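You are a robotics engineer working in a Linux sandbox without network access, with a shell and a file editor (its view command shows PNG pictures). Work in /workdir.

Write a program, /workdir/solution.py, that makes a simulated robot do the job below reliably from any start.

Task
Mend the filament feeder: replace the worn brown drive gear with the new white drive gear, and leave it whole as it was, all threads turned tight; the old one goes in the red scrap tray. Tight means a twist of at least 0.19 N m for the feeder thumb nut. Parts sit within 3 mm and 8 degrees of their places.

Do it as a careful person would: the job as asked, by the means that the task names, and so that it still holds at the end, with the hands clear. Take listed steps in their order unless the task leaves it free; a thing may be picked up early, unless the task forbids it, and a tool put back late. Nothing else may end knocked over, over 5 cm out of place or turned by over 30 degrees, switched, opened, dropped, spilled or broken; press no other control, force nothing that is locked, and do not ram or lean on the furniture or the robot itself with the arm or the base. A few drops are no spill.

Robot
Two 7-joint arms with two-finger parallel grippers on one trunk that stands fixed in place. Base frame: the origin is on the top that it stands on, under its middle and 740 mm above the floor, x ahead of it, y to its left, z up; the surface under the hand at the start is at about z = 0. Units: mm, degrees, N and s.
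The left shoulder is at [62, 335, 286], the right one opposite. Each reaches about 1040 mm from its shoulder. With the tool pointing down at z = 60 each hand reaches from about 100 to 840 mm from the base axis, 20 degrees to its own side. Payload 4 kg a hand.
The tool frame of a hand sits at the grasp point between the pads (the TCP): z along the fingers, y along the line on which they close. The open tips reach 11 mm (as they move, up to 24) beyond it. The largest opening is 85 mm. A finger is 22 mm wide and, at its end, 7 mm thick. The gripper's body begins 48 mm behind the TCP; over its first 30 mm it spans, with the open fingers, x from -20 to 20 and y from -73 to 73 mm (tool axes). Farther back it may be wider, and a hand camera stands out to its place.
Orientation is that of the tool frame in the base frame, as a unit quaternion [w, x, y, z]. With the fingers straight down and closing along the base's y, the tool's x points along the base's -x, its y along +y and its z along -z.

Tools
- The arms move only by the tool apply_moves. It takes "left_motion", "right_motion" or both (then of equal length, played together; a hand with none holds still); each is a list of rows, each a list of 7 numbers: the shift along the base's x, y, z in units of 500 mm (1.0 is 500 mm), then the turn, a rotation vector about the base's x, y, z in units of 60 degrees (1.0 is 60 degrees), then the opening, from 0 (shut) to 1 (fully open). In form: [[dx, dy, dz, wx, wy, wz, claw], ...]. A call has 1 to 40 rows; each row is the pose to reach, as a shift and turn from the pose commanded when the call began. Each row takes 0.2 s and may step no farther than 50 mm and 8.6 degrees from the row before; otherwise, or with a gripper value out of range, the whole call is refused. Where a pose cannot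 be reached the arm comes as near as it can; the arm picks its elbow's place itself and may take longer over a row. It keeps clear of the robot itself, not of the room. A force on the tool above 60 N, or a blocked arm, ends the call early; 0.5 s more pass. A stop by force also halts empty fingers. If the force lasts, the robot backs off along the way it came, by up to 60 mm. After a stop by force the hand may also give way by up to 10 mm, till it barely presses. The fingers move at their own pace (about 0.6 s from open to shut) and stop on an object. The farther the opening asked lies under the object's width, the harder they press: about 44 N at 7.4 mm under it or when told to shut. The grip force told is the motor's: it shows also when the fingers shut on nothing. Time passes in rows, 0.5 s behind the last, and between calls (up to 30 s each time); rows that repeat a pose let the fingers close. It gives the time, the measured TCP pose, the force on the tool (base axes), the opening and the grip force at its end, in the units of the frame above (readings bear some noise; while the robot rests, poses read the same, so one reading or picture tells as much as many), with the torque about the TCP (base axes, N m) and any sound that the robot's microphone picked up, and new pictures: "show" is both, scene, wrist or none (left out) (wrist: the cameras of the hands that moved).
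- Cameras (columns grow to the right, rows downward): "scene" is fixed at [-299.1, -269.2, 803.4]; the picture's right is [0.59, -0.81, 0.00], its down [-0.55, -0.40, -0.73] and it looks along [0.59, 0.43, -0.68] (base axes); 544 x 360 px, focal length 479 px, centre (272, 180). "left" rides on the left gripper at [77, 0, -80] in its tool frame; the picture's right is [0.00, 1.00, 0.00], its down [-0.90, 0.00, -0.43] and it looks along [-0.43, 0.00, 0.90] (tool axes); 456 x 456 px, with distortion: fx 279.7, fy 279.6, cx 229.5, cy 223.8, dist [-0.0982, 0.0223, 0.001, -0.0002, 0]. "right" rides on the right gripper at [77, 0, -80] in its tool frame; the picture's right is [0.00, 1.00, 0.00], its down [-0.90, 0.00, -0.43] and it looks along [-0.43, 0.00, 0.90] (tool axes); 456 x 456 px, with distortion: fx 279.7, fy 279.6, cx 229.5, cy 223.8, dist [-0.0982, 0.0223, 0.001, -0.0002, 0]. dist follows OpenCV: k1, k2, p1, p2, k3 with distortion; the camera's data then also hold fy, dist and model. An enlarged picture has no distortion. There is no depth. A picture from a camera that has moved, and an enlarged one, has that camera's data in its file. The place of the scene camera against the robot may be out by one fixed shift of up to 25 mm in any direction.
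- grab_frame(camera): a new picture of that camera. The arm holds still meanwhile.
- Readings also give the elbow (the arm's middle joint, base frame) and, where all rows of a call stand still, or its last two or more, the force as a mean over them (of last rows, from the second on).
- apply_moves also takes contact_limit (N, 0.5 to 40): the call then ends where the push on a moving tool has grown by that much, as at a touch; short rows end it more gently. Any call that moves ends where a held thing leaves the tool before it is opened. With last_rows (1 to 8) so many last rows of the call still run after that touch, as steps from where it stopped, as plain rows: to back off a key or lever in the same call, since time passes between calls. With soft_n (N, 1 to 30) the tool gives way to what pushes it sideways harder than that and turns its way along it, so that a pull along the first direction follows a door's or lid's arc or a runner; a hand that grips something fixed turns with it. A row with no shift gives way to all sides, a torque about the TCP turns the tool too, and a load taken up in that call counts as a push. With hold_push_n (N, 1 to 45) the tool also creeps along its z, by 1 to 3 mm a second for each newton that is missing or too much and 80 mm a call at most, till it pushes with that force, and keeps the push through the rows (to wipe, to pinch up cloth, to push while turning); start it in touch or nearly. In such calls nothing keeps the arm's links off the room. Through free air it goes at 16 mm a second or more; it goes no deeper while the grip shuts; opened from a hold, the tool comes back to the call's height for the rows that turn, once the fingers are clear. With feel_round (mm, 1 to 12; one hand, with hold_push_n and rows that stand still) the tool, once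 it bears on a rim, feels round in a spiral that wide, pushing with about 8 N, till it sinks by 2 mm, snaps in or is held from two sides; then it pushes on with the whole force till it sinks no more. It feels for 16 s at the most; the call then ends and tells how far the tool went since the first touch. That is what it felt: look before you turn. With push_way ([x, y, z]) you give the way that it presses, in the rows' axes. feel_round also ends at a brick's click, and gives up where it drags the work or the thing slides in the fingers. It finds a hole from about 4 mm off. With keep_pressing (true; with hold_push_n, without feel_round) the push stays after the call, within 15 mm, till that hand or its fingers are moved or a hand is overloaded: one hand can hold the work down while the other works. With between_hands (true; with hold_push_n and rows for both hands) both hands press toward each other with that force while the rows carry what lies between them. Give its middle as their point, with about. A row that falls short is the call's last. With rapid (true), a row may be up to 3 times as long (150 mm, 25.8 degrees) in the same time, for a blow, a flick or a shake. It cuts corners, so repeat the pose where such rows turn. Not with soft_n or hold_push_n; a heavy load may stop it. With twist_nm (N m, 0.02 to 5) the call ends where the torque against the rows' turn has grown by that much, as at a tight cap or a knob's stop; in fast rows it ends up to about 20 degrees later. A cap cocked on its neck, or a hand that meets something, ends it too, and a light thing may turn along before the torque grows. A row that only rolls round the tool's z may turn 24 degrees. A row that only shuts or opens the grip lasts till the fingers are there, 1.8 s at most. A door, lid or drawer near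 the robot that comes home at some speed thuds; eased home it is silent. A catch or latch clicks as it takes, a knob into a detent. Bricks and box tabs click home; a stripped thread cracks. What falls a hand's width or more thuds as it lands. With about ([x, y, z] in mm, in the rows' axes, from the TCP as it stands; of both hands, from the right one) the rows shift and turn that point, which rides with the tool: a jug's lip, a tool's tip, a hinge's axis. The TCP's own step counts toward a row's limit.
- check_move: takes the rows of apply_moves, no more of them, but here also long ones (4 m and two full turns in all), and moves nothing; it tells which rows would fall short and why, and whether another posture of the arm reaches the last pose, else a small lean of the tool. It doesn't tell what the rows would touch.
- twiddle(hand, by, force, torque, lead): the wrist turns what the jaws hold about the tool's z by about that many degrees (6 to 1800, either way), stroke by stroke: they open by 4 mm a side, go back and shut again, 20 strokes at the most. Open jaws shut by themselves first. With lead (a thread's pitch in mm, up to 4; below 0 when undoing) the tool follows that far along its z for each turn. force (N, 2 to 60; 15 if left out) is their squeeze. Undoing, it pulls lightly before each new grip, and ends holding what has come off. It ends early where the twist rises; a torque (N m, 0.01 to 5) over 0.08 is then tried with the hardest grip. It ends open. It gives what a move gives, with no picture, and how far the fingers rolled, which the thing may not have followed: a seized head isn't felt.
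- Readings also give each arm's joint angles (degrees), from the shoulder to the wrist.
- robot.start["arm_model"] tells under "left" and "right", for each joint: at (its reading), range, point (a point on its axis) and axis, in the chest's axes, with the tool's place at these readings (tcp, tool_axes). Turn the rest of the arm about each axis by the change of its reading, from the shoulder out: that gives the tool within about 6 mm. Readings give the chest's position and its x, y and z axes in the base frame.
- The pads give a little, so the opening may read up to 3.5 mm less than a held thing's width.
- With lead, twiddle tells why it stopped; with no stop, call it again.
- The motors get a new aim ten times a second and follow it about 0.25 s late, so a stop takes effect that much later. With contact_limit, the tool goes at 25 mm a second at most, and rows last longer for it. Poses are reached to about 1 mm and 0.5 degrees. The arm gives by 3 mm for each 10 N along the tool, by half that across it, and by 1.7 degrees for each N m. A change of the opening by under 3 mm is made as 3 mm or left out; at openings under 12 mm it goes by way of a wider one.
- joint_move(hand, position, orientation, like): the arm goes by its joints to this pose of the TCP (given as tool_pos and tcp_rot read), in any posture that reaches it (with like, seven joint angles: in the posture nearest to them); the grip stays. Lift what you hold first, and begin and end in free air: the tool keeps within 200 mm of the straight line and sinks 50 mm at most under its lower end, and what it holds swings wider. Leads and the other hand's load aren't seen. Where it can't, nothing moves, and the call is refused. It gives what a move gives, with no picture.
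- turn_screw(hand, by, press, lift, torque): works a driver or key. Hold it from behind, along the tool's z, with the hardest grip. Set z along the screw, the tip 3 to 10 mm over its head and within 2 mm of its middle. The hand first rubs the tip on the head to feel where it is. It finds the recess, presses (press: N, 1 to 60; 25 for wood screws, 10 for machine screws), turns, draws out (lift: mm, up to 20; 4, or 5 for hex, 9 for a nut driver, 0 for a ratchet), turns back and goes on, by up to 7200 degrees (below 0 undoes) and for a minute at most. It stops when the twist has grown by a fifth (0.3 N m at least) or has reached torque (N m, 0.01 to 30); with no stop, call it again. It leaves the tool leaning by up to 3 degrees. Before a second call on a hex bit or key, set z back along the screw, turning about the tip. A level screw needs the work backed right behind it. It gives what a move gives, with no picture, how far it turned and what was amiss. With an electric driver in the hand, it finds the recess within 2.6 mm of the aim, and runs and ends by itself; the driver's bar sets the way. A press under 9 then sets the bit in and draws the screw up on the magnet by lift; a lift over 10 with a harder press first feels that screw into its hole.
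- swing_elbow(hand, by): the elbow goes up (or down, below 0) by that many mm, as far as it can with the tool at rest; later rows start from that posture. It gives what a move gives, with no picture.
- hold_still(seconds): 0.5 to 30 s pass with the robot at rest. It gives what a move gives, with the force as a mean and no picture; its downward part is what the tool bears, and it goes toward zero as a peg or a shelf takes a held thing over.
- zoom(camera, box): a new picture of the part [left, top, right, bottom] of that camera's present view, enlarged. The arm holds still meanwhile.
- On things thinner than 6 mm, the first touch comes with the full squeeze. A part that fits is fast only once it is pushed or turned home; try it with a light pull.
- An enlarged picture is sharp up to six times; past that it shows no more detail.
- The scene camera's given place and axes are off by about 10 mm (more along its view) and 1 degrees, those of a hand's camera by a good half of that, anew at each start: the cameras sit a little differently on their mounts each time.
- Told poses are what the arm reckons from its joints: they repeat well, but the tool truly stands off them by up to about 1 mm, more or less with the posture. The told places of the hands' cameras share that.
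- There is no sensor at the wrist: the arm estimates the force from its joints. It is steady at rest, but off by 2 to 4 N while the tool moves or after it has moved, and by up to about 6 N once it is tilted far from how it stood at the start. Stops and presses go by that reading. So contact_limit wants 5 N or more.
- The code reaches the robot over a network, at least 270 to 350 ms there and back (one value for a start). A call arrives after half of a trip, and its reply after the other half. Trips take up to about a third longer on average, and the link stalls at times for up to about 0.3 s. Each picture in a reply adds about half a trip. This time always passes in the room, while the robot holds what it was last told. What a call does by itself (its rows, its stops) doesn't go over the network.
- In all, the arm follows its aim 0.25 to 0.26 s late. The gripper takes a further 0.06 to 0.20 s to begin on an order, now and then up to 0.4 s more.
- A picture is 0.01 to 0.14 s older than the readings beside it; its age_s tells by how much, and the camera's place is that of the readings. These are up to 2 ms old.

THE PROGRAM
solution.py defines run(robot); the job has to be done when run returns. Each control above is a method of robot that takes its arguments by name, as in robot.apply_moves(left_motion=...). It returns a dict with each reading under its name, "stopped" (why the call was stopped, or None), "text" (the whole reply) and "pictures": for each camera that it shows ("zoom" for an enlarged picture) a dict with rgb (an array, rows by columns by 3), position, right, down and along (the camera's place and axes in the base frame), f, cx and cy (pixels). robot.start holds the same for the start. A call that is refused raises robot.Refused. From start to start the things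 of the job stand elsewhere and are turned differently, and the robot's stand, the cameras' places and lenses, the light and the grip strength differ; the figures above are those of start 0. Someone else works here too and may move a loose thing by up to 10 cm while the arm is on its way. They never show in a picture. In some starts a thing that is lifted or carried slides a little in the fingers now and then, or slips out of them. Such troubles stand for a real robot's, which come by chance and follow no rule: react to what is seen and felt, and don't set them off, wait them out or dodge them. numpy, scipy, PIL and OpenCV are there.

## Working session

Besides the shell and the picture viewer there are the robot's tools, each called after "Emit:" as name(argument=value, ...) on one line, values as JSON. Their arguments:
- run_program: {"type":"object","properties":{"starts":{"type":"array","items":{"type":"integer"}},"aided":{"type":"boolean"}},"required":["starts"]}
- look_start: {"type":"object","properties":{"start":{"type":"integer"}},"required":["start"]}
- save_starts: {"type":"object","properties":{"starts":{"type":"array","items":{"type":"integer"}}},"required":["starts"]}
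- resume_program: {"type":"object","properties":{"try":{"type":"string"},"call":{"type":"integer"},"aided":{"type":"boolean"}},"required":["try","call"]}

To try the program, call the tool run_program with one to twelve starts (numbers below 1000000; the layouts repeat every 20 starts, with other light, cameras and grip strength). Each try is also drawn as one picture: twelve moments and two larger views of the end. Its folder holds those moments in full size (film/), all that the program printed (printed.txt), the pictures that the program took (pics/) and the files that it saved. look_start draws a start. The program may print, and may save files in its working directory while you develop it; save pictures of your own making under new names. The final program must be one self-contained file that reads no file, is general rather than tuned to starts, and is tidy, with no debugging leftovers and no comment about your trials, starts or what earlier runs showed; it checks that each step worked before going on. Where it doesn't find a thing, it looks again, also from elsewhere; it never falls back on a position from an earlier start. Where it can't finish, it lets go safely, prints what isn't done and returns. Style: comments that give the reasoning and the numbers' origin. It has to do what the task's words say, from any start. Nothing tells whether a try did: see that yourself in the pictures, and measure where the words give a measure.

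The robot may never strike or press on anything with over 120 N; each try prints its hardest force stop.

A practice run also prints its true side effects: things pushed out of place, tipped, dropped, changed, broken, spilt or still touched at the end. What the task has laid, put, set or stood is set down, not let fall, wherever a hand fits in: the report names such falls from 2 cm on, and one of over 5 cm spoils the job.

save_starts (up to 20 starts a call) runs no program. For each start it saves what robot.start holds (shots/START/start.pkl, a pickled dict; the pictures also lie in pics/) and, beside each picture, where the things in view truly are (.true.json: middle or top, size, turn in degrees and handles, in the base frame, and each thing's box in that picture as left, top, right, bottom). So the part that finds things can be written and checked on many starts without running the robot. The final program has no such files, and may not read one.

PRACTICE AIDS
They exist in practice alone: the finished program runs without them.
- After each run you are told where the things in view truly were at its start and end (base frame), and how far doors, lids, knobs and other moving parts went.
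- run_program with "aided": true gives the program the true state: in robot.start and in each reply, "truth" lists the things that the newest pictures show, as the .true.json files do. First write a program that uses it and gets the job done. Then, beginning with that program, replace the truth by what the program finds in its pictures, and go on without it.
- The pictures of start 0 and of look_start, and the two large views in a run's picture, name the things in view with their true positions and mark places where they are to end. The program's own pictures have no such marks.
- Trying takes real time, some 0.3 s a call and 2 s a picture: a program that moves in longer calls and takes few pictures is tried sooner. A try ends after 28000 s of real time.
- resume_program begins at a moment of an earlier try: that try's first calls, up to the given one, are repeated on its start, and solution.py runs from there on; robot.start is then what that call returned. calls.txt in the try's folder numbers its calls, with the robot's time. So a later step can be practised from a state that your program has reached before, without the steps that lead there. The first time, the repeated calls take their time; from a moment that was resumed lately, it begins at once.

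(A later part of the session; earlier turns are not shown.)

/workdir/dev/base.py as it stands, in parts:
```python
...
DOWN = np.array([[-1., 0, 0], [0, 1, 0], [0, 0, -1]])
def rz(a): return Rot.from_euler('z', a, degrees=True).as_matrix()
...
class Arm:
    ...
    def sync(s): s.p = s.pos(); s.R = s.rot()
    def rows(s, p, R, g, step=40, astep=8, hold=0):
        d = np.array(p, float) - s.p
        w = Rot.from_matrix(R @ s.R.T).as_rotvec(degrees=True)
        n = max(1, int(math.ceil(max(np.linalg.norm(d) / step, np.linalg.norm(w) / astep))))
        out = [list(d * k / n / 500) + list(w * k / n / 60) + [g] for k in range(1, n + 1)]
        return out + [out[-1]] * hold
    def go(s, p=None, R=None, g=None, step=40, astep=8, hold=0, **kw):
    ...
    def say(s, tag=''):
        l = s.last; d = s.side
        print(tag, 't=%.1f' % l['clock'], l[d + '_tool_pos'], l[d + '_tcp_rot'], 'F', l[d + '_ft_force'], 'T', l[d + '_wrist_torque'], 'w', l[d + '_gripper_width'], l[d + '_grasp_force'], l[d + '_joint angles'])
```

View /workdir/pics/a.png

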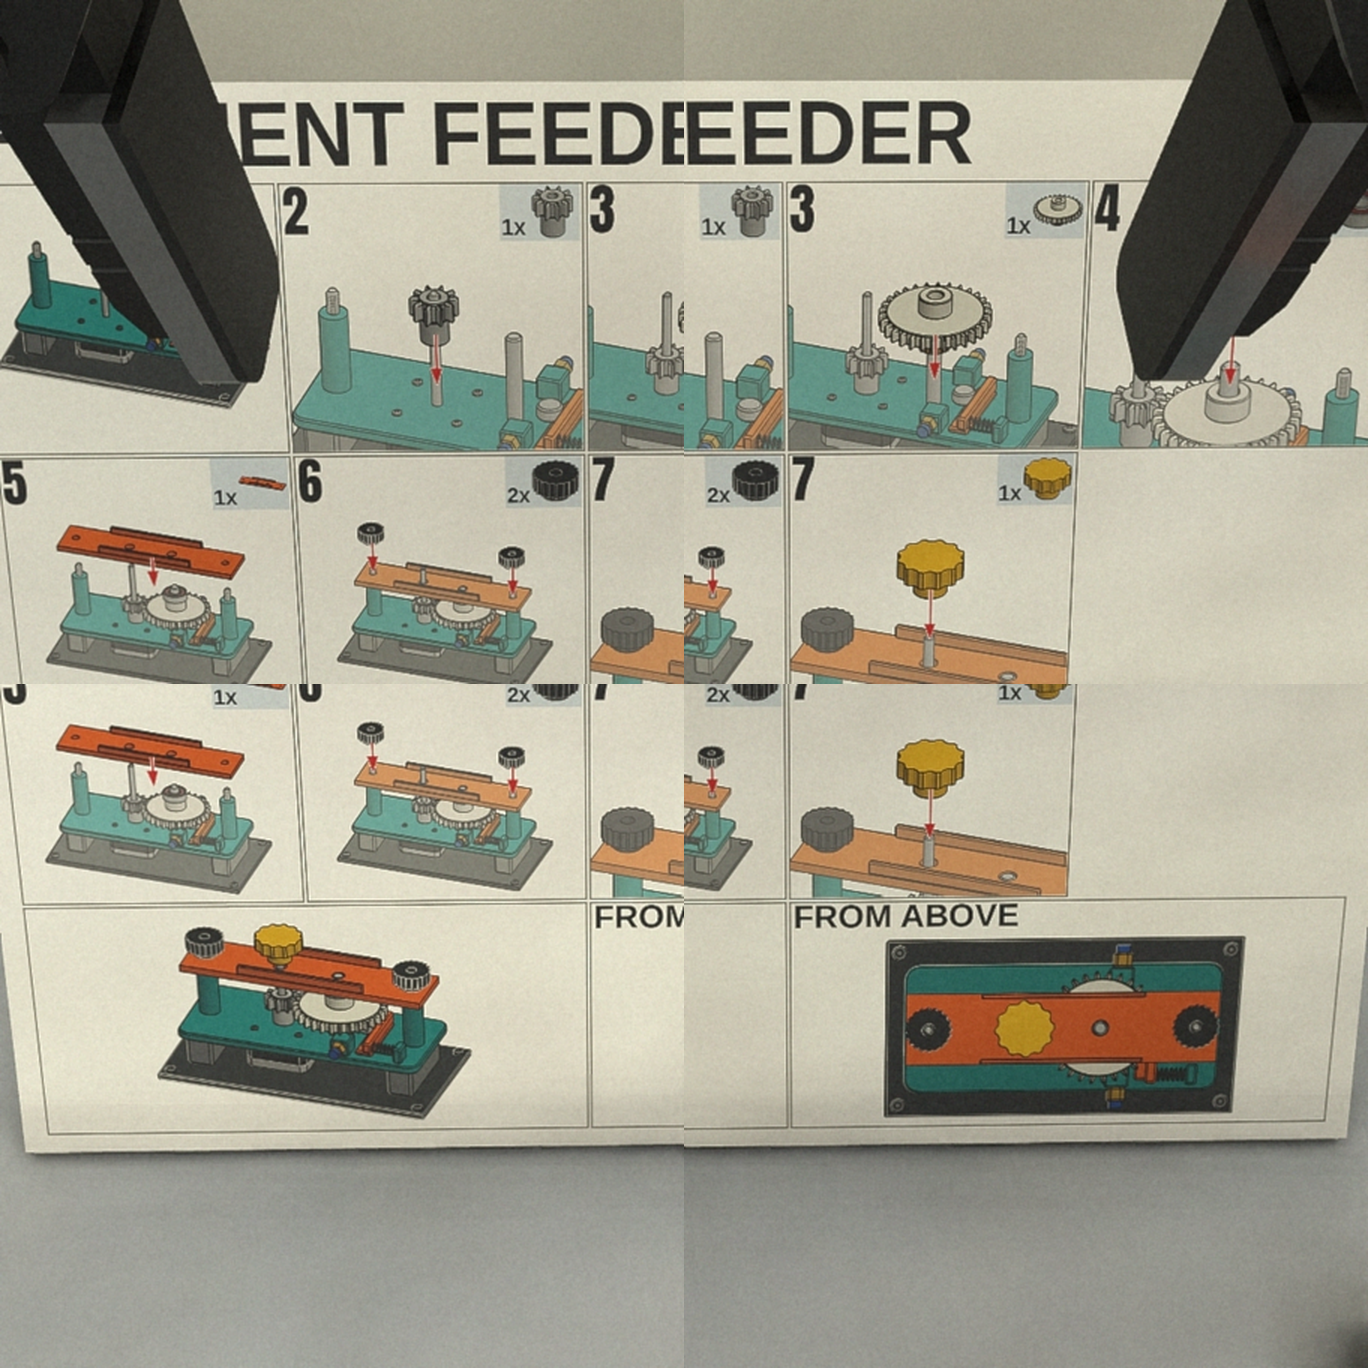

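View /workdir/pics/b.png

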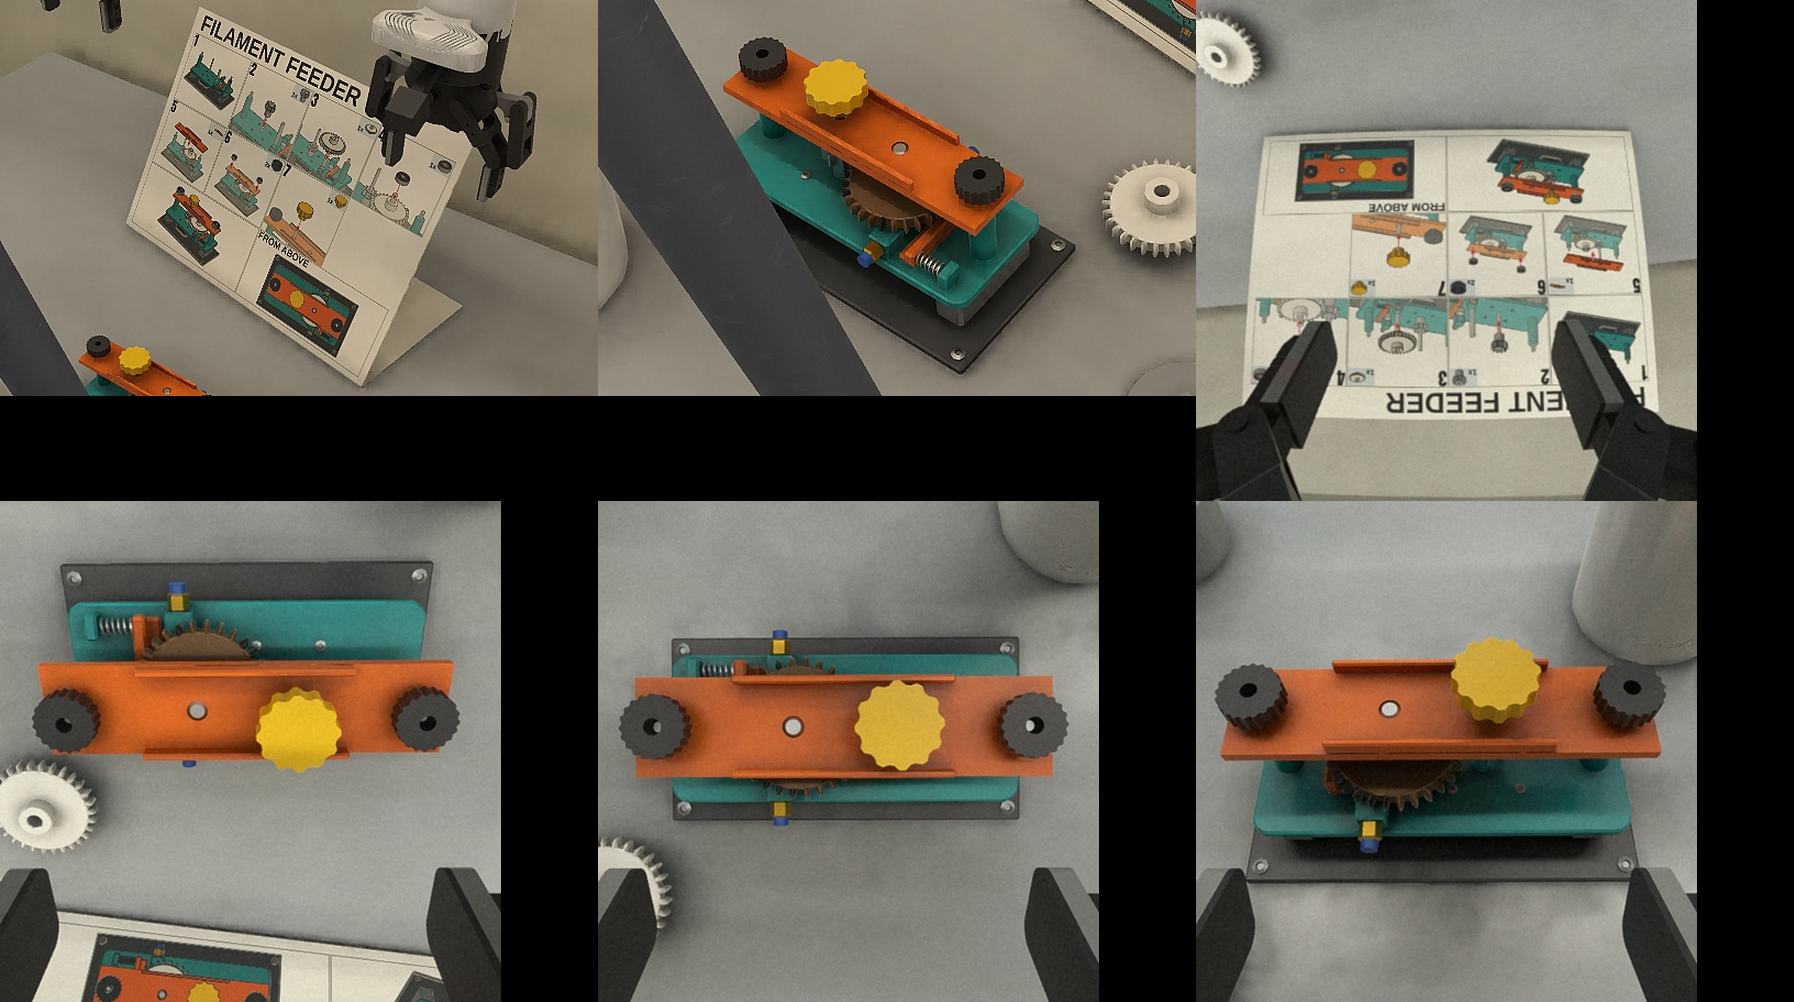

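```bash
cd /workdir; cat > dev/e2.py <<'EOF'
def brief(r):
    keep = [l for l in r['text'].split('\n') if not l.startswith(('left_', 'right_', 'chest', 'clock'))]
    print('   |', ' / '.join(keep))
def tr(r, *names):
    for t in r.get('truth', []):
        if any(n in t['name'] for n in names): print('   T', t['name'], t.get('centre'), t.get('size'), t.get('yaw'), t.get('tilt'), t.get('foot_top_z'))
def run(robot):
    L = Arm(robot, 'left'); R = Arm(robot, 'right')
    L.go([380, 560, 400])
    R.go([300, 100, 314])
    R.go([185, 220, 200], g=0.6, show='wrist'); R.say('above'); brief(R.last)
    R.go([185, 220, 140], show='wrist'); R.say('above')
    robot.zoom(camera='right', box=[130, 180, 330, 380])
    R.go([185, 220, 114], step=10, contact_limit=8); R.say('down')
    R.go(g=0.0, hold=1, show='both'); R.say('grip'); brief(R.last); tr(R.last, 'wheel')
    for k in range(1, 9):
        R.go([185, 220, 114 + 3 * k], hold=1); R.say('pull')
    R.go([185, 220, 170], show='both'); R.say('up'); tr(R.last, 'wheel', 'pinion')
    robot.zoom(camera='right', box=[130, 180, 330, 380])
    R.go([300, -80, 170]); 
    R.go([300, -80, 45]); 
    R.go([300, -80, 20], step=3, contact_limit=6); R.say('touch'); brief(R.last)
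    R.go(g=0.6, hold=1)
    R.go([300, -80, 170], show='wrist'); tr(R.last, 'wheel')
    for y in (128, 272):
        R.go([185, y, 170], show='wrist')
        R.go([185, y, 107], step=10, g=0.5); R.say('nut')
        r = robot.twiddle(hand='right', by=-1800, force=15, lead=-1.5)
        R.last = r; R.sync(); R.say('tw'); brief(r)
        r = robot.grab_frame(camera='right'); tr(r, 'nut')
        break
EOF
cat dev/base.py dev/e2.py > solution.py
```

```text
(no output)
```

Emit:
run_program(starts=[0], aided=true)

```text
start 0: the program ran to its end; ended at 112 s after 26 calls; force stops 0; side effects: none; picture: runs/003_start0/film.png
truly, at the start (base frame, mm): new white drive gear middle [273.0, 76.0, 16.0], turned 160.0 degrees; orange gear cover middle [185.0, 200.0, 80.0], turned -90.0 degrees; feeder thumb nut middle [185.0, 272.0, 86.0], turned -90.0 degrees; feeder thumb nut middle [185.0, 128.0, 86.0], turned -90.0 degrees; yellow feed wheel middle [185.0, 220.0, 94.0], turned -90.0 degrees; worn brown drive gear middle [185.0, 180.0, 50.0], turned -90.0 degrees; red scrap tray inside top [300.0, -200.0, 4.0], turned -90.0 degrees; leaflet middle [496.0, 242.0, 133.0], turned -100.0 degrees; gear peg middle [180.0, 0.0, 9.0], turned -90.0 degrees; red scrap tray middle [300.0, -200.0, 14.0], turned -90.0 degrees
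truly, at the end (base frame, mm): steel pinion middle [185.0, 220.0, 46.0], turned -72.0 degrees; new white drive gear middle [273.0, 76.0, 16.0], turned 160.0 degrees; orange gear cover middle [185.0, 200.0, 80.0], turned -90.0 degrees; feeder thumb nut middle [185.0, 272.0, 86.0], turned -90.0 degrees; feeder thumb nut middle [185.0, 128.0, 88.0], turned 10.0 degrees; yellow feed wheel middle [300.0, -80.0, 10.0], turned -90.0 degrees; worn brown drive gear middle [185.0, 180.0, 50.0], turned -90.0 degrees; red scrap tray inside top [300.0, -200.0, 4.0], turned -90.0 degrees; gear peg middle [180.0, 0.0, 9.0], turned -90.0 degrees; leaflet middle [496.0, 242.0, 133.0], turned -100.0 degrees; red scrap tray middle [300.0, -200.0, 14.0], turned -90.0 degrees
[1.9, 2.0, -11.7] T [0.3, 0.12, 0.0] w 32.0 43.7 [75.6, 44.5, -2.8, 76.6, 2.3, 58.7, 101.1]
pull t=15.2 [185.2, 220.0, 121.9] [0.0, 0.001, 1.0, 0.002] F [0.0, -1.2, 0.7] T [0.27, 0.09, 0.0] w 32.0 43.7 [75.4, 43.9, -2.9, 76.3, 2.3, 59.7, 101.2]
pull t=17.1 [185.2, 219.9, 125.9] [0.0, 0.001, 1.0, 0.001] F [0.4, -1.5, -0.1] T [0.22, 0.1, -0.04] w 32.0 42.8 [75.4, 43.7, -2.9, 76.0, 2.3, 60.3, 101.2]
pull t=18.3 [185.2, 219.8, 128.8] [0.0, 0.001, 1.0, 0.002] F [0.4, -1.5, -0.2] T [0.22, 0.12, -0.04] w 32.0 43.7 [75.4, 43.4, -3.0, 75.8, 2.3, 60.6, 101.2]
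pull t=19.5 [184.9, 220.5, 131.7] [0.0, 0.001, 1.0, 0.002] F [1.0, -0.9, -0.3] T [0.02, 0.23, -0.03] w 32.0 43.7 [75.4, 43.3, -3.0, 75.6, 2.4, 61.0, 101.1]
pull t=20.7 [184.9, 220.1, 134.8] [0.0, 0.001, 1.0, 0.001] F [0.8, -0.5, 0.0] T [-0.02, 0.17, -0.04] w 32.0 43.1 [75.4, 43.1, -3.1, 75.3, 2.4, 61.5, 101.1]
pull t=21.9 [185.2, 219.9, 138.1] [0.0, 0.001, 1.0, 0.002] F [1.6, -0.4, 0.1] T [0.01, 0.24, -0.07] w 32.0 43.2 [75.4, 42.8, -3.1, 75.2, 2.4, 61.9, 101.1]
up t=22.9 [185.4, 220.2, 170.7] [0.0, 0.001, 1.0, 0.002] F [0.5, -1.6, -0.7] T [0.09, 0.07, -0.02] w 32.0 43.8 [75.1, 40.9, -3.6, 72.4, 2.6, 66.5, 101.0]
   T steel pinion [185.0, 220.0, 46.0] [24.0, 23.0, 23.0] -72.0 0 [34.0, 57.0]
   T yellow feed wheel [186.0, 220.0, 150.0] [32.0, 32.0, 19.0] -90.0 0 [140.0, 160.0]
STOP stopped in row 7 (right hand): the force on the tool changed by as much as was asked; the commanded pose now lies on the row's line, as far along as the tool got
touch t=30.3 [299.7, -80.1, 30.2] [0.0, 0.001, 1.0, 0.001] F [0.8, -1.0, 2.3] T [0.2, 0.17, 0.06] w 32.0 43.7 [45.2, 34.1, -1.0, 125.4, 1.3, 20.4, 132.6]
   | right joints allow a turn about the tool's z of: [360.0, -110.0] / stopped in row 7 (right hand): the force on the tool changed by as much as was asked; the commanded pose now lies on the row's line, as far along as the tool got
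   T yellow feed wheel [300.0, -80.0, 10.0] [32.0, 32.0, 19.0] -90.0 0 [0.0, 19.0]
nut t=38.9 [186.2, 127.7, 107.3] [0.0, 0.001, 1.0, 0.001] F [0.5, -1.6, 1.9] T [0.15, -0.07, 0.19] w 42.3 0.1 [70.6, 35.5, -5.8, 97.2, 4.6, 47.5, 101.5]
tw t=111.1 [185.1, 128.7, 110.4] [0.002, 0.764, -0.645, -0.002] F [0.2, -1.1, 0.0] T [0.14, -0.06, 0.1] w 37.6 0.0 [40.4, 51.2, -60.5, 95.4, 48.7, 63.7, 164.6]
   | fingers rolled: -820.0 / strokes: 6
   T feeder thumb nut [185.0, 272.0, 86.0] [25.0, 25.0, 14.0] -90.0 0 [79.0, 93.0]
   T feeder thumb nut [185.0, 128.0, 88.0] [25.0, 25.0, 14.0] 10.0 0 [81.0, 95.0]
```

```bash
cd /workdir; cat runs/003_start0/calls.txt | tail -30; cut -c1-200 runs/003_start0/printed.txt | head -12; ls runs/003_start0/pics | grep png
```

```text
1 1.5 s apply_moves
2 3.2 s apply_moves
3 5.2 s apply_moves
4 6.5 s apply_moves
5 7.0 s zoom
6 9.0 s apply_moves
7 10.6 s apply_moves
8 12.1 s apply_moves
9 13.2 s apply_moves
10 15.2 s apply_moves
11 17.1 s apply_moves
12 18.3 s apply_moves
13 19.5 s apply_moves
14 20.7 s apply_moves
15 21.9 s apply_moves
16 22.9 s apply_moves
17 23.5 s zoom
18 26.4 s apply_moves
19 28.0 s apply_moves
20 30.3 s apply_moves
21 31.9 s apply_moves
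22 33.7 s apply_moves
23 36.6 s apply_moves
24 38.9 s apply_moves
25 111.1 s twiddle
26 111.4 s grab_frame
above t=5.2 [184.9, 221.0, 199.6] [0.002, 0.001, 1.0, 0.0] F [0.3, -0.8, 1.3] T [0.06, -0.08, 0.08] w 51.2 0.1 [75.3, 39.6, -3.6, 69.3, 2.6, 71.1, 101.0]
   | right joints allow a turn about the tool's z of: [280.0, -100.0]
above t=6.5 [184.7, 220.5, 139.5] [0.0, 0.001, 1.0, 0.001] F [0.6, -0.8, 2.2] T [0.03, 0.09, 0.01] w 51.2 0.1 [75.8, 42.8, -2.4, 74.9, 1.8, 62.2, 101.5]
down t=9.0 [184.7, 219.9, 113.7] [0.0, 0.001, 1.0, 0.001] F [1.5, -1.1, 2.5] T [0.16, 0.23, -0.04] w 51.2 0.0 [75.6, 44.5, -2.7, 76.7, 2.2, 58.7, 101.2]
grip t=10.6 [185.0, 220.3, 114.2] [0.0, 0.001, 1.0, 0.001] F [1.1, -1.7, 1.7] T [0.24, 0.14, 0.02] w 32.0 44.0 [75.6, 44.5, -2.7, 76.6, 2.2, 58.8, 101.2]
   | right joints allow a turn about the tool's z of: [230.0, -110.0]
   T yellow feed wheel [185.0, 220.0, 94.0] [32.0, 32.0, 19.0] -90.0 0 [84.0, 103.0]
pull t=12.1 [185.0, 220.3, 114.2] [0.0, 0.001, 1.0, 0.002] F [1.7, 0.6, -5.6] T [0.27, 0.16, 0.02] w 32.0 43.4 [75.6, 44.5, -2.8, 76.7, 2.3, 58.7, 101.2]
pull t=13.2 [185.0, 220.3, 114.2] [0.0, 0.001, 1.0, 0.001] F [1.9, 2.0, -11.7] T [0.3, 0.12, 0.0] w 32.0 43.7 [75.6, 44.5, -2.8, 76.6, 2.3, 58.7, 101.1]
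pull t=15.2 [185.2, 220.0, 121.9] [0.0, 0.001, 1.0, 0.002] F [0.0, -1.2, 0.7] T [0.27, 0.09, 0.0] w 32.0 43.7 [75.4, 43.9, -2.9, 76.3, 2.3, 59.7, 101.2]
pull t=17.1 [185.2, 219.9, 125.9] [0.0, 0.001, 1.0, 0.001] F [0.4, -1.5, -0.1] T [0.22, 0.1, -0.04] w 32.0 42.8 [75.4, 43.7, -2.9, 76.0, 2.3, 60.3, 101.2]
pull t=18.3 [185.2, 219.8, 128.8] [0.0, 0.001, 1.0, 0.002] F [0.4, -1.5, -0.2] T [0.22, 0.12, -0.04] w 32.0 43.7 [75.4, 43.4, -3.0, 75.8, 2.3, 60.6, 101.2]
000_left.png
000_right.png
000_scene.png
003_right.png
005_right.png
006_zoom.png
008_right.png
008_scene.png
018_right.png
018_scene.png
019_zoom.png
025_right.png
027_right.png
032_right.png
```

View /workdir/runs/003_start0/film.png

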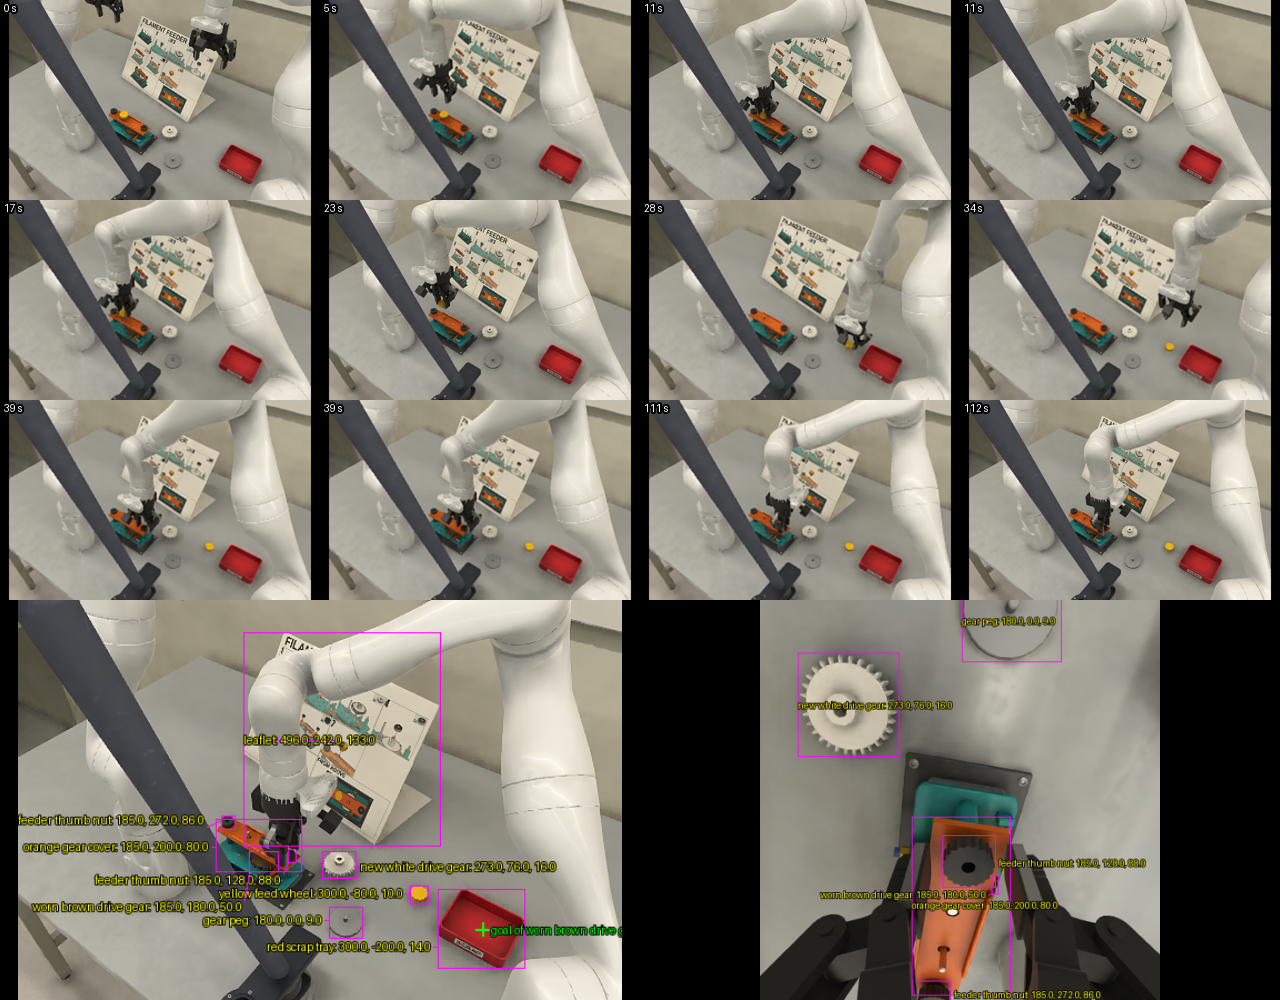

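```bash
cd /workdir; cat >> dev/base.py <<'EOF'
def brief(r):
    keep = [l for l in r['text'].split('\n') if not l.startswith(('left_', 'right_', 'chest', 'clock'))]
    print('   |', ' / '.join(keep))
def tr(r, *names):
    for t in r.get('truth', []):
        if any(n in t['name'] for n in names): print('   T', t['name'], t.get('centre'), t.get('size'), t.get('yaw'), t.get('tilt'), t.get('foot_top_z'))
EOF
cat > dev/e3.py <<'EOF'
def undo(robot, R):
    for k in range(6):
        r = robot.twiddle(hand='right', by=-1800, force=15, lead=-1.0)
        R.last = r; R.sync(); R.say('tw'); brief(r)
        q = robot.grab_frame(camera='right'); tr(q, 'nut')
        if r['right_grasp_force'] > 5: break
def run(robot):
    R = Arm(robot, 'right')
    undo(robot, R)
    R.g = 0
    R.go(R.p + [0, 0, 40], show='wrist'); R.say('up'); tr(R.last, 'nut')
    robot.zoom(camera='right', box=[130, 180, 330, 380])
    R.go([220, -80, 150], DOWN)
    R.go([220, -80, 45]); 
    R.go([220, -80, 15], step=3, contact_limit=6); R.say('touch'); brief(R.last)
    R.go(g=0.5, hold=1)
    R.go([220, -80, 170], show='wrist'); tr(R.last, 'nut')
    R.go([185, 272, 170], show='wrist')
    R.go([185, 272, 107], step=10, g=0.5); R.say('nut')
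    undo(robot, R)
    R.g = 0
    R.go(R.p + [0, 0, 40], show='wrist'); R.say('up'); tr(R.last, 'nut')
    R.go([220, -150, 150], DOWN)
    R.go([220, -150, 45]); 
    R.go([220, -150, 15], step=3, contact_limit=6); R.say('touch'); brief(R.last)
    R.go(g=0.5, hold=1)
    R.go([220, -150, 170], show='wrist'); tr(R.last, 'nut')
    R.go([185, 200, 170], rz(90) @ DOWN, g=1, show='wrist'); R.say('cover'); brief(R.last)
    robot.zoom(camera='right', box=[100, 100, 360, 360])
EOF
cat dev/base.py dev/e3.py > solution.py
```

```text
(no output)
```

Emit:
resume_program(try="003_start0", call=26, aided=true)

```text
start 0: the program ran to its end; ended at 282 s after 23 calls; force stops 0; side effects: none; picture: runs/004_start0/film.png
truly, at the start (base frame, mm): new white drive gear middle [273.0, 76.0, 16.0], turned 160.0 degrees; orange gear cover middle [185.0, 200.0, 80.0], turned -90.0 degrees; feeder thumb nut middle [185.0, 272.0, 86.0], turned -90.0 degrees; feeder thumb nut middle [185.0, 128.0, 86.0], turned -90.0 degrees; yellow feed wheel middle [185.0, 220.0, 94.0], turned -90.0 degrees; worn brown drive gear middle [185.0, 180.0, 50.0], turned -90.0 degrees; red scrap tray inside top [300.0, -200.0, 4.0], turned -90.0 degrees; leaflet middle [496.0, 242.0, 133.0], turned -100.0 degrees; gear peg middle [180.0, 0.0, 9.0], turned -90.0 degrees; red scrap tray middle [300.0, -200.0, 14.0], turned -90.0 degrees
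truly, at the end (base frame, mm): new white drive gear middle [273.0, 76.0, 16.0], turned 160.0 degrees; orange gear cover middle [185.0, 200.0, 80.0], turned -90.0 degrees; feeder thumb nut middle [185.0, 272.0, 86.0], turned -90.0 degrees; feeder thumb nut middle [218.0, -80.0, 7.0], turned -93.0 degrees; yellow feed wheel middle [300.0, -80.0, 10.0], turned -90.0 degrees; worn brown drive gear middle [185.0, 180.0, 50.0], turned -90.0 degrees; red scrap tray inside top [300.0, -200.0, 4.0], turned -90.0 degrees; gear peg middle [180.0, 0.0, 9.0], turned -90.0 degrees; leaflet middle [496.0, 242.0, 133.0], turned -100.0 degrees; red scrap tray middle [300.0, -200.0, 14.0], turned -90.0 degrees
anged by as much as was asked; the commanded pose now lies on the row's line, as far along as the tool got
touch t=255.3 [219.5, -79.9, 29.5] [0.0, 0.001, 1.0, -0.001] F [0.1, -1.5, 1.9] T [0.0, -0.02, 0.05] w 24.8 43.6 [35.5, 35.8, -29.4, 133.4, 50.2, 22.0, 71.8]
   | right joints allow a turn about the tool's z of: [360.0, -130.0] / stopped in row 8 (right hand): the force on the tool changed by as much as was asked; the commanded pose now lies on the row's line, as far along as the tool got
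   T feeder thumb nut [185.0, 272.0, 86.0] [25.0, 25.0, 14.0] -90.0 0 [79.0, 93.0]
   T feeder thumb nut [218.0, -80.0, 7.0] [25.0, 25.0, 14.0] -93.0 0 [0.0, 14.0]
nut t=263.5 [186.3, 263.8, 113.2] [0.001, 0.001, 1.0, 0.006] F [1.0, 0.0, 9.3] T [0.32, 0.11, 0.08] w 43.5 2.0 [60.0, 56.1, -41.2, 65.1, 35.6, 69.9, 80.6]
tw t=266.1 [186.4, 262.8, 116.6] [0.001, -0.001, 1.0, 0.004] F [1.2, -0.6, 1.2] T [-0.06, 0.07, 0.05] w 0.0 35.1 [60.0, 55.9, -41.2, 64.9, 35.5, 70.4, 80.8]
   | fingers rolled: 0.0 / strokes: 0 / stopped: the jaws are shut, and hold nothing
   T feeder thumb nut [185.0, 272.0, 86.0] [25.0, 25.0, 14.0] -90.0 0 [79.0, 93.0]
   T feeder thumb nut [218.0, -80.0, 7.0] [25.0, 25.0, 14.0] -93.0 0 [0.0, 14.0]
up t=267.5 [186.5, 262.1, 156.6] [0.001, -0.001, 1.0, 0.005] F [0.6, -1.1, -0.2] T [0.11, 0.07, -0.13] w 0.0 35.0 [60.1, 53.3, -42.2, 62.2, 34.0, 75.1, 82.2]
   T feeder thumb nut [185.0, 272.0, 86.0] [25.0, 25.0, 14.0] -90.0 0 [79.0, 93.0]
   T feeder thumb nut [218.0, -80.0, 7.0] [25.0, 25.0, 14.0] -93.0 0 [0.0, 14.0]
STOP stopped in row 9 (right hand): the force on the tool changed by as much as was asked; the commanded pose now lies on the row's line, as far along as the tool got
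touch t=274.7 [219.3, -150.4, 23.7] [0.0, -0.001, 1.0, -0.002] F [0.8, -1.7, 3.1] T [0.06, 0.2, 0.08] w 0.0 35.2 [35.3, 32.5, -17.2, 144.0, 62.8, 10.4, 67.7]
   | right joints allow a turn about the tool's z of: [360.0, -130.0] / stopped in row 9 (right hand): the force on the tool changed by as much as was asked; the commanded pose now lies on the row's line, as far along as the tool got
   T feeder thumb nut [185.0, 272.0, 86.0] [25.0, 25.0, 14.0] -90.0 0 [79.0, 93.0]
   T feeder thumb nut [218.0, -80.0, 7.0] [25.0, 25.0, 14.0] -93.0 0 [0.0, 14.0]
cover t=281.6 [185.2, 200.0, 169.6] [0.003, 0.707, -0.707, 0.001] F [0.5, -2.0, 0.4] T [0.28, 0.02, 0.12] w 84.8 0.0 [47.1, 54.5, -64.6, 75.5, 48.2, 79.1, 159.9]
   | right joints allow a turn about the tool's z of: [360.0, -20.0]
```

```bash
cd /workdir; cut -c1-220 runs/004_start0/printed.txt | head -16; cat runs/004_start0/calls.txt | tail -24 | tr '\n' ';'; ls runs/004_start0/pics | grep png | tr '\n' ' '
```

```text
tw t=179.7 [184.6, 128.5, 112.2] [-0.001, 0.766, -0.643, 0.004] F [-0.1, -2.0, 1.3] T [0.21, -0.02, 0.08] w 37.6 0.1 [39.7, 52.9, -64.0, 95.3, 51.9, 66.5, 162.2]
   | fingers rolled: -720.0 / strokes: 5
   T feeder thumb nut [185.0, 272.0, 86.0] [25.0, 25.0, 14.0] -90.0 0 [79.0, 93.0]
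   T feeder thumb nut [185.0, 128.0, 90.0] [25.0, 25.0, 14.0] 9.0 0 [83.0, 97.0]
tw t=246.1 [185.3, 128.8, 118.9] [0.0, 0.768, -0.641, -0.003] F [0.8, -0.5, 0.6] T [0.05, 0.13, 0.16] w 24.8 43.1 [38.6, 53.0, -65.6, 95.1, 51.7, 67.2, 162.8]
   | fingers rolled: -720.0 / strokes: 5 / stopped: it has come off its thread and is still held
   T feeder thumb nut [185.0, 272.0, 86.0] [25.0, 25.0, 14.0] -90.0 0 [79.0, 93.0]
   T feeder thumb nut [185.0, 128.0, 97.0] [25.0, 25.0, 14.0] 7.0 1 [89.0, 104.0]
up t=247.7 [184.9, 129.4, 160.3] [0.0, 0.768, -0.641, -0.003] F [0.8, -1.0, 1.0] T [-0.05, 0.15, 0.02] w 24.8 43.3 [37.7, 49.9, -68.3, 92.1, 48.2, 71.8, 165.4]
   T feeder thumb nut [185.0, 272.0, 86.0] [25.0, 25.0, 14.0] -90.0 0 [79.0, 93.0]
   T feeder thumb nut [185.0, 128.0, 138.0] [25.0, 25.0, 14.0] 7.0 1 [131.0, 145.0]
STOP stopped in row 8 (right hand): the force on the tool changed by as much as was asked; the commanded pose now lies on the row's line, as far along as the tool got
touch t=255.3 [219.5, -79.9, 29.5] [0.0, 0.001, 1.0, -0.001] F [0.1, -1.5, 1.9] T [0.0, -0.02, 0.05] w 24.8 43.6 [35.5, 35.8, -29.4, 133.4, 50.2, 22.0, 71.8]
   | right joints allow a turn about the tool's z of: [360.0, -130.0] / stopped in row 8 (right hand): the force on the tool changed by as much as was asked; the commanded pose now lies on the row's line, as far along as
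   T feeder thumb nut [185.0, 272.0, 86.0] [25.0, 25.0, 14.0] -90.0 0 [79.0, 93.0]
   T feeder thumb nut [218.0, -80.0, 7.0] [25.0, 25.0, 14.0] -93.0 0 [0.0, 14.0]
26 111.4 s grab_frame;27 179.7 s twiddle;28 180.0 s grab_frame;29 246.1 s twiddle;30 246.4 s grab_frame;31 247.7 s apply_moves;32 248.1 s zoom;33 251.6 s apply_moves;34 253.0 s apply_moves;35 255.3 s apply_moves;36 256.7 s apply_moves;37 258.3 s apply_moves;38 261.2 s apply_moves;39 263.5 s apply_moves;40 266.1 s twiddle;41 266.4 s grab_frame;42 267.5 s apply_moves;43 270.7 s apply_moves;44 272.1 s apply_moves;45 274.7 s apply_moves;46 276.3 s apply_moves;47 278.0 s apply_moves;48 281.6 s apply_moves;49 282.0 s zoom;035_right.png 038_right.png 041_right.png 042_right.png 043_zoom.png 048_right.png 049_right.png 053_right.png 054_right.png 060_right.png 061_right.png 062_zoom.png 
```

View /workdir/runs/004_start0/film.png

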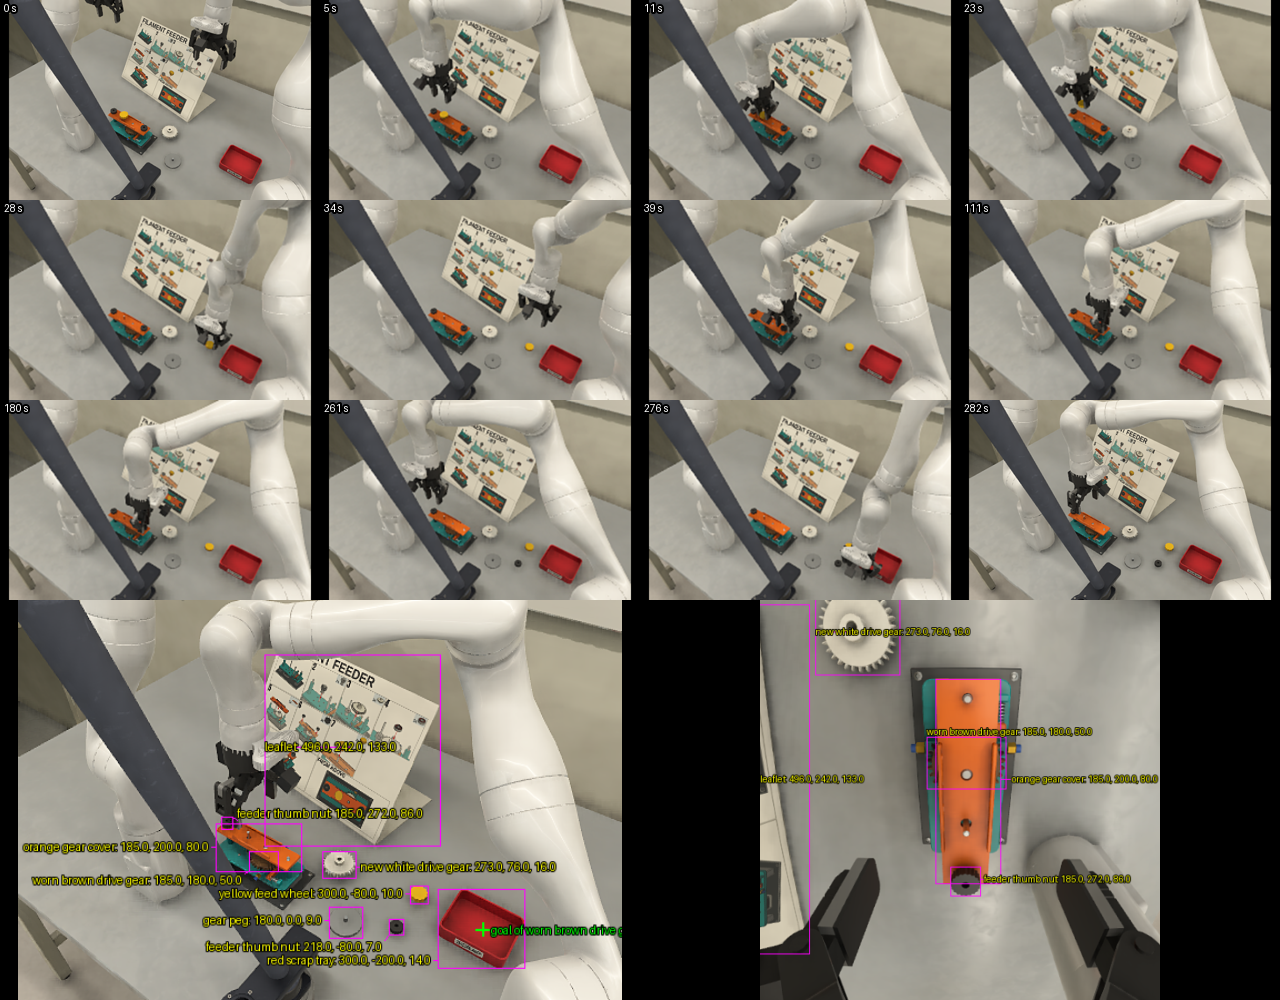

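```bash
cd /workdir; cat > dev/e4.py <<'EOF'
def undo(robot, R):
    for k in range(6):
        r = robot.twiddle(hand='right', by=-1800, force=15, lead=-1.0)
        R.last = r; R.sync(); R.say('tw'); brief(r); print('  yaw', yawof(R.R))
        q = robot.grab_frame(camera='right'); tr(q, 'nut')
        if r['right_grasp_force'] > 5: break
def yawof(R):
    return math.degrees(math.atan2(-R[1,0], -R[0,0]))
def Y(a): return rz(a) @ DOWN
def run(robot):
    R = Arm(robot, 'right'); R.g = 0.5
    r = robot.check_move(right_motion=R.rows([185, 272, 170], DOWN, 0.5, step=500) + R.rows([185, 272, 107], DOWN, 0.5, step=500))
    print(r)
    R.go([185, 200, 170], Y(-90)); R.say()
    R.go([185, 272, 170], Y(-180), show='wrist'); R.say(); brief(R.last)
    R.go([185, 272, 170], Y(-250)); R.say(); brief(R.last)
    R.go([185, 272, 107], step=10, g=0.5); R.say('nut')
    undo(robot, R)
    R.g = 0
    R.go(R.p + [0, 0, 40], show='wrist'); R.say('up'); tr(R.last, 'nut')
    R.go([300, -20, 150], Y(-90))
    R.go([300, -20, 45]); 
    R.go([300, -20, 15], step=3, contact_limit=6); R.say('touch')
    R.go(g=0.5, hold=1)
    R.go([300, -20, 170], show='wrist'); tr(R.last, 'nut')
    R.go([185, 200, 170], Y(-90), g=0.7, show='wrist'); R.say('cover'); brief(R.last)
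    robot.zoom(camera='right', box=[100, 100, 360, 360])
    R.go([185, 200, 97], step=10); R.say('cover')
    R.go(g=0, hold=1, show='wrist'); R.say('grip')
    R.go([185, 200, 130], step=3, contact_limit=10, show='wrist'); R.say('lift'); tr(R.last, '')
    R.go([185, 200, 170]);
    R.go([120, -60, 170], show='both'); tr(R.last, 'cover')
EOF
cat dev/base.py dev/e4.py > solution.py
```

```text
(no output)
```

Emit:
resume_program(try="004_start0", call=37, aided=true)

```text
start 0: the program ran to its end; ended at 533 s after 26 calls; force stops 0; side effects: fe cover is still touched; picture: runs/005_start0/film.png
truly, at the start (base frame, mm): new white drive gear middle [273.0, 76.0, 16.0], turned 160.0 degrees; orange gear cover middle [185.0, 200.0, 80.0], turned -90.0 degrees; feeder thumb nut middle [185.0, 272.0, 86.0], turned -90.0 degrees; feeder thumb nut middle [185.0, 128.0, 86.0], turned -90.0 degrees; yellow feed wheel middle [185.0, 220.0, 94.0], turned -90.0 degrees; worn brown drive gear middle [185.0, 180.0, 50.0], turned -90.0 degrees; red scrap tray inside top [300.0, -200.0, 4.0], turned -90.0 degrees; leaflet middle [496.0, 242.0, 133.0], turned -100.0 degrees; gear peg middle [180.0, 0.0, 9.0], turned -90.0 degrees; red scrap tray middle [300.0, -200.0, 14.0], turned -90.0 degrees
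truly, at the end (base frame, mm): steel pinion middle [185.0, 220.0, 46.0], turned -72.0 degrees; new white drive gear middle [273.0, 76.0, 16.0], turned 160.0 degrees; thrust bearing middle [185.0, 180.0, 70.0], turned -90.0 degrees; orange gear cover middle [120.0, -60.0, 153.0], turned -90.0 degrees; feeder thumb nut middle [300.0, -19.0, 7.0], turned 12.0 degrees; feeder thumb nut middle [218.0, -80.0, 7.0], turned -93.0 degrees; yellow feed wheel middle [300.0, -80.0, 10.0], turned -90.0 degrees; worn brown drive gear middle [185.0, 180.0, 50.0], turned -90.0 degrees; red scrap tray inside top [300.0, -200.0, 4.0], turned -90.0 degrees; gear peg middle [180.0, 0.0, 9.0], turned -90.0 degrees; red scrap tray middle [300.0, -200.0, 14.0], turned -90.0 degrees
 14.0]
up t=509.4 [184.5, 271.9, 157.7] [-0.001, 0.636, 0.772, -0.006] F [0.7, -1.7, -0.1] T [0.12, 0.08, 0.11] w 24.5 43.9 [57.4, 60.0, -57.3, 57.2, 46.6, 83.2, -1.9]
   T feeder thumb nut [185.0, 271.0, 137.0] [25.0, 25.0, 14.0] 23.0 1 [130.0, 144.0]
   T feeder thumb nut [218.0, -80.0, 7.0] [25.0, 25.0, 14.0] -93.0 0 [0.0, 14.0]
STOP stopped in row 8 (right hand): the force on the tool changed by as much as was asked; the commanded pose now lies on the row's line, as far along as the tool got
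touch t=515.8 [300.1, -18.7, 27.5] [-0.003, 0.705, 0.709, 0.0] F [1.4, -2.3, 1.3] T [0.27, 0.15, 0.1] w 24.5 43.7 [18.3, 50.8, -51.5, 115.4, 58.9, 44.8, -16.1]
   T feeder thumb nut [300.0, -19.0, 7.0] [25.0, 25.0, 14.0] 12.0 0 [0.0, 14.0]
   T feeder thumb nut [218.0, -80.0, 7.0] [25.0, 25.0, 14.0] -93.0 0 [0.0, 14.0]
cover t=521.1 [184.9, 200.0, 169.5] [0.004, 0.71, 0.705, 0.0] F [0.7, -2.6, -0.6] T [0.37, 0.14, -0.02] w 59.2 0.0 [49.5, 51.0, -57.2, 75.7, 42.7, 75.6, -17.3]
   | right joints allow a turn about the tool's z of: [210.0, -210.0]
cover t=524.2 [185.0, 199.1, 96.4] [0.002, 0.71, 0.705, 0.001] F [-0.6, -1.7, 1.0] T [0.17, -0.05, 0.1] w 59.2 0.0 [50.1, 55.5, -53.1, 81.2, 46.2, 66.4, -20.3]
grip t=526.3 [185.1, 199.0, 96.8] [0.002, 0.71, 0.705, 0.001] F [-0.7, -1.5, 1.1] T [0.15, -0.06, 0.1] w 40.0 44.0 [50.1, 55.4, -53.1, 81.3, 46.2, 66.4, -20.3]
lift t=529.4 [185.2, 199.0, 130.3] [0.001, 0.71, 0.705, 0.001] F [0.3, -1.8, -1.4] T [0.16, 0.04, 0.03] w 40.0 43.2 [49.4, 53.4, -55.6, 79.2, 44.9, 70.6, -19.2]
   T steel pinion [185.0, 220.0, 46.0] [24.0, 23.0, 23.0] -72.0 0 [34.0, 57.0]
   T new white drive gear [273.0, 76.0, 16.0] [64.0, 63.0, 32.0] 160.0 0 [0.0, 32.0]
   T orange gear cover [185.0, 200.0, 113.0] [168.0, 40.0, 12.0] -90.0 0 [107.0, 119.0]
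   T feeder thumb nut [300.0, -19.0, 7.0] [25.0, 25.0, 14.0] 12.0 0 [0.0, 14.0]
   T feeder thumb nut [218.0, -80.0, 7.0] [25.0, 25.0, 14.0] -93.0 0 [0.0, 14.0]
   T yellow feed wheel [300.0, -80.0, 10.0] [32.0, 32.0, 19.0] -90.0 0 [0.0, 19.0]
   T worn brown drive gear [185.0, 180.0, 50.0] [64.0, 63.0, 32.0] -90.0 0 [34.0, 66.0]
   T red scrap tray inside None [110.0, 90.0] -90.0 None None
   T gear peg [180.0, 0.0, 9.0] [60.0, 60.0, 18.0] -90.0 0 [0.0, 18.0]
   T leaflet [496.0, 242.0, 133.0] [420.0, 193.0, 265.0] -100.0 0 [0.0, 265.0]
   T red scrap tray [300.0, -200.0, 14.0] [120.0, 100.0, 28.0] -90.0 0 [0.0, 28.0]
   T orange gear cover [120.0, -61.0, 153.0] [168.0, 40.0, 12.0] -90.0 0 [147.0, 159.0]
```

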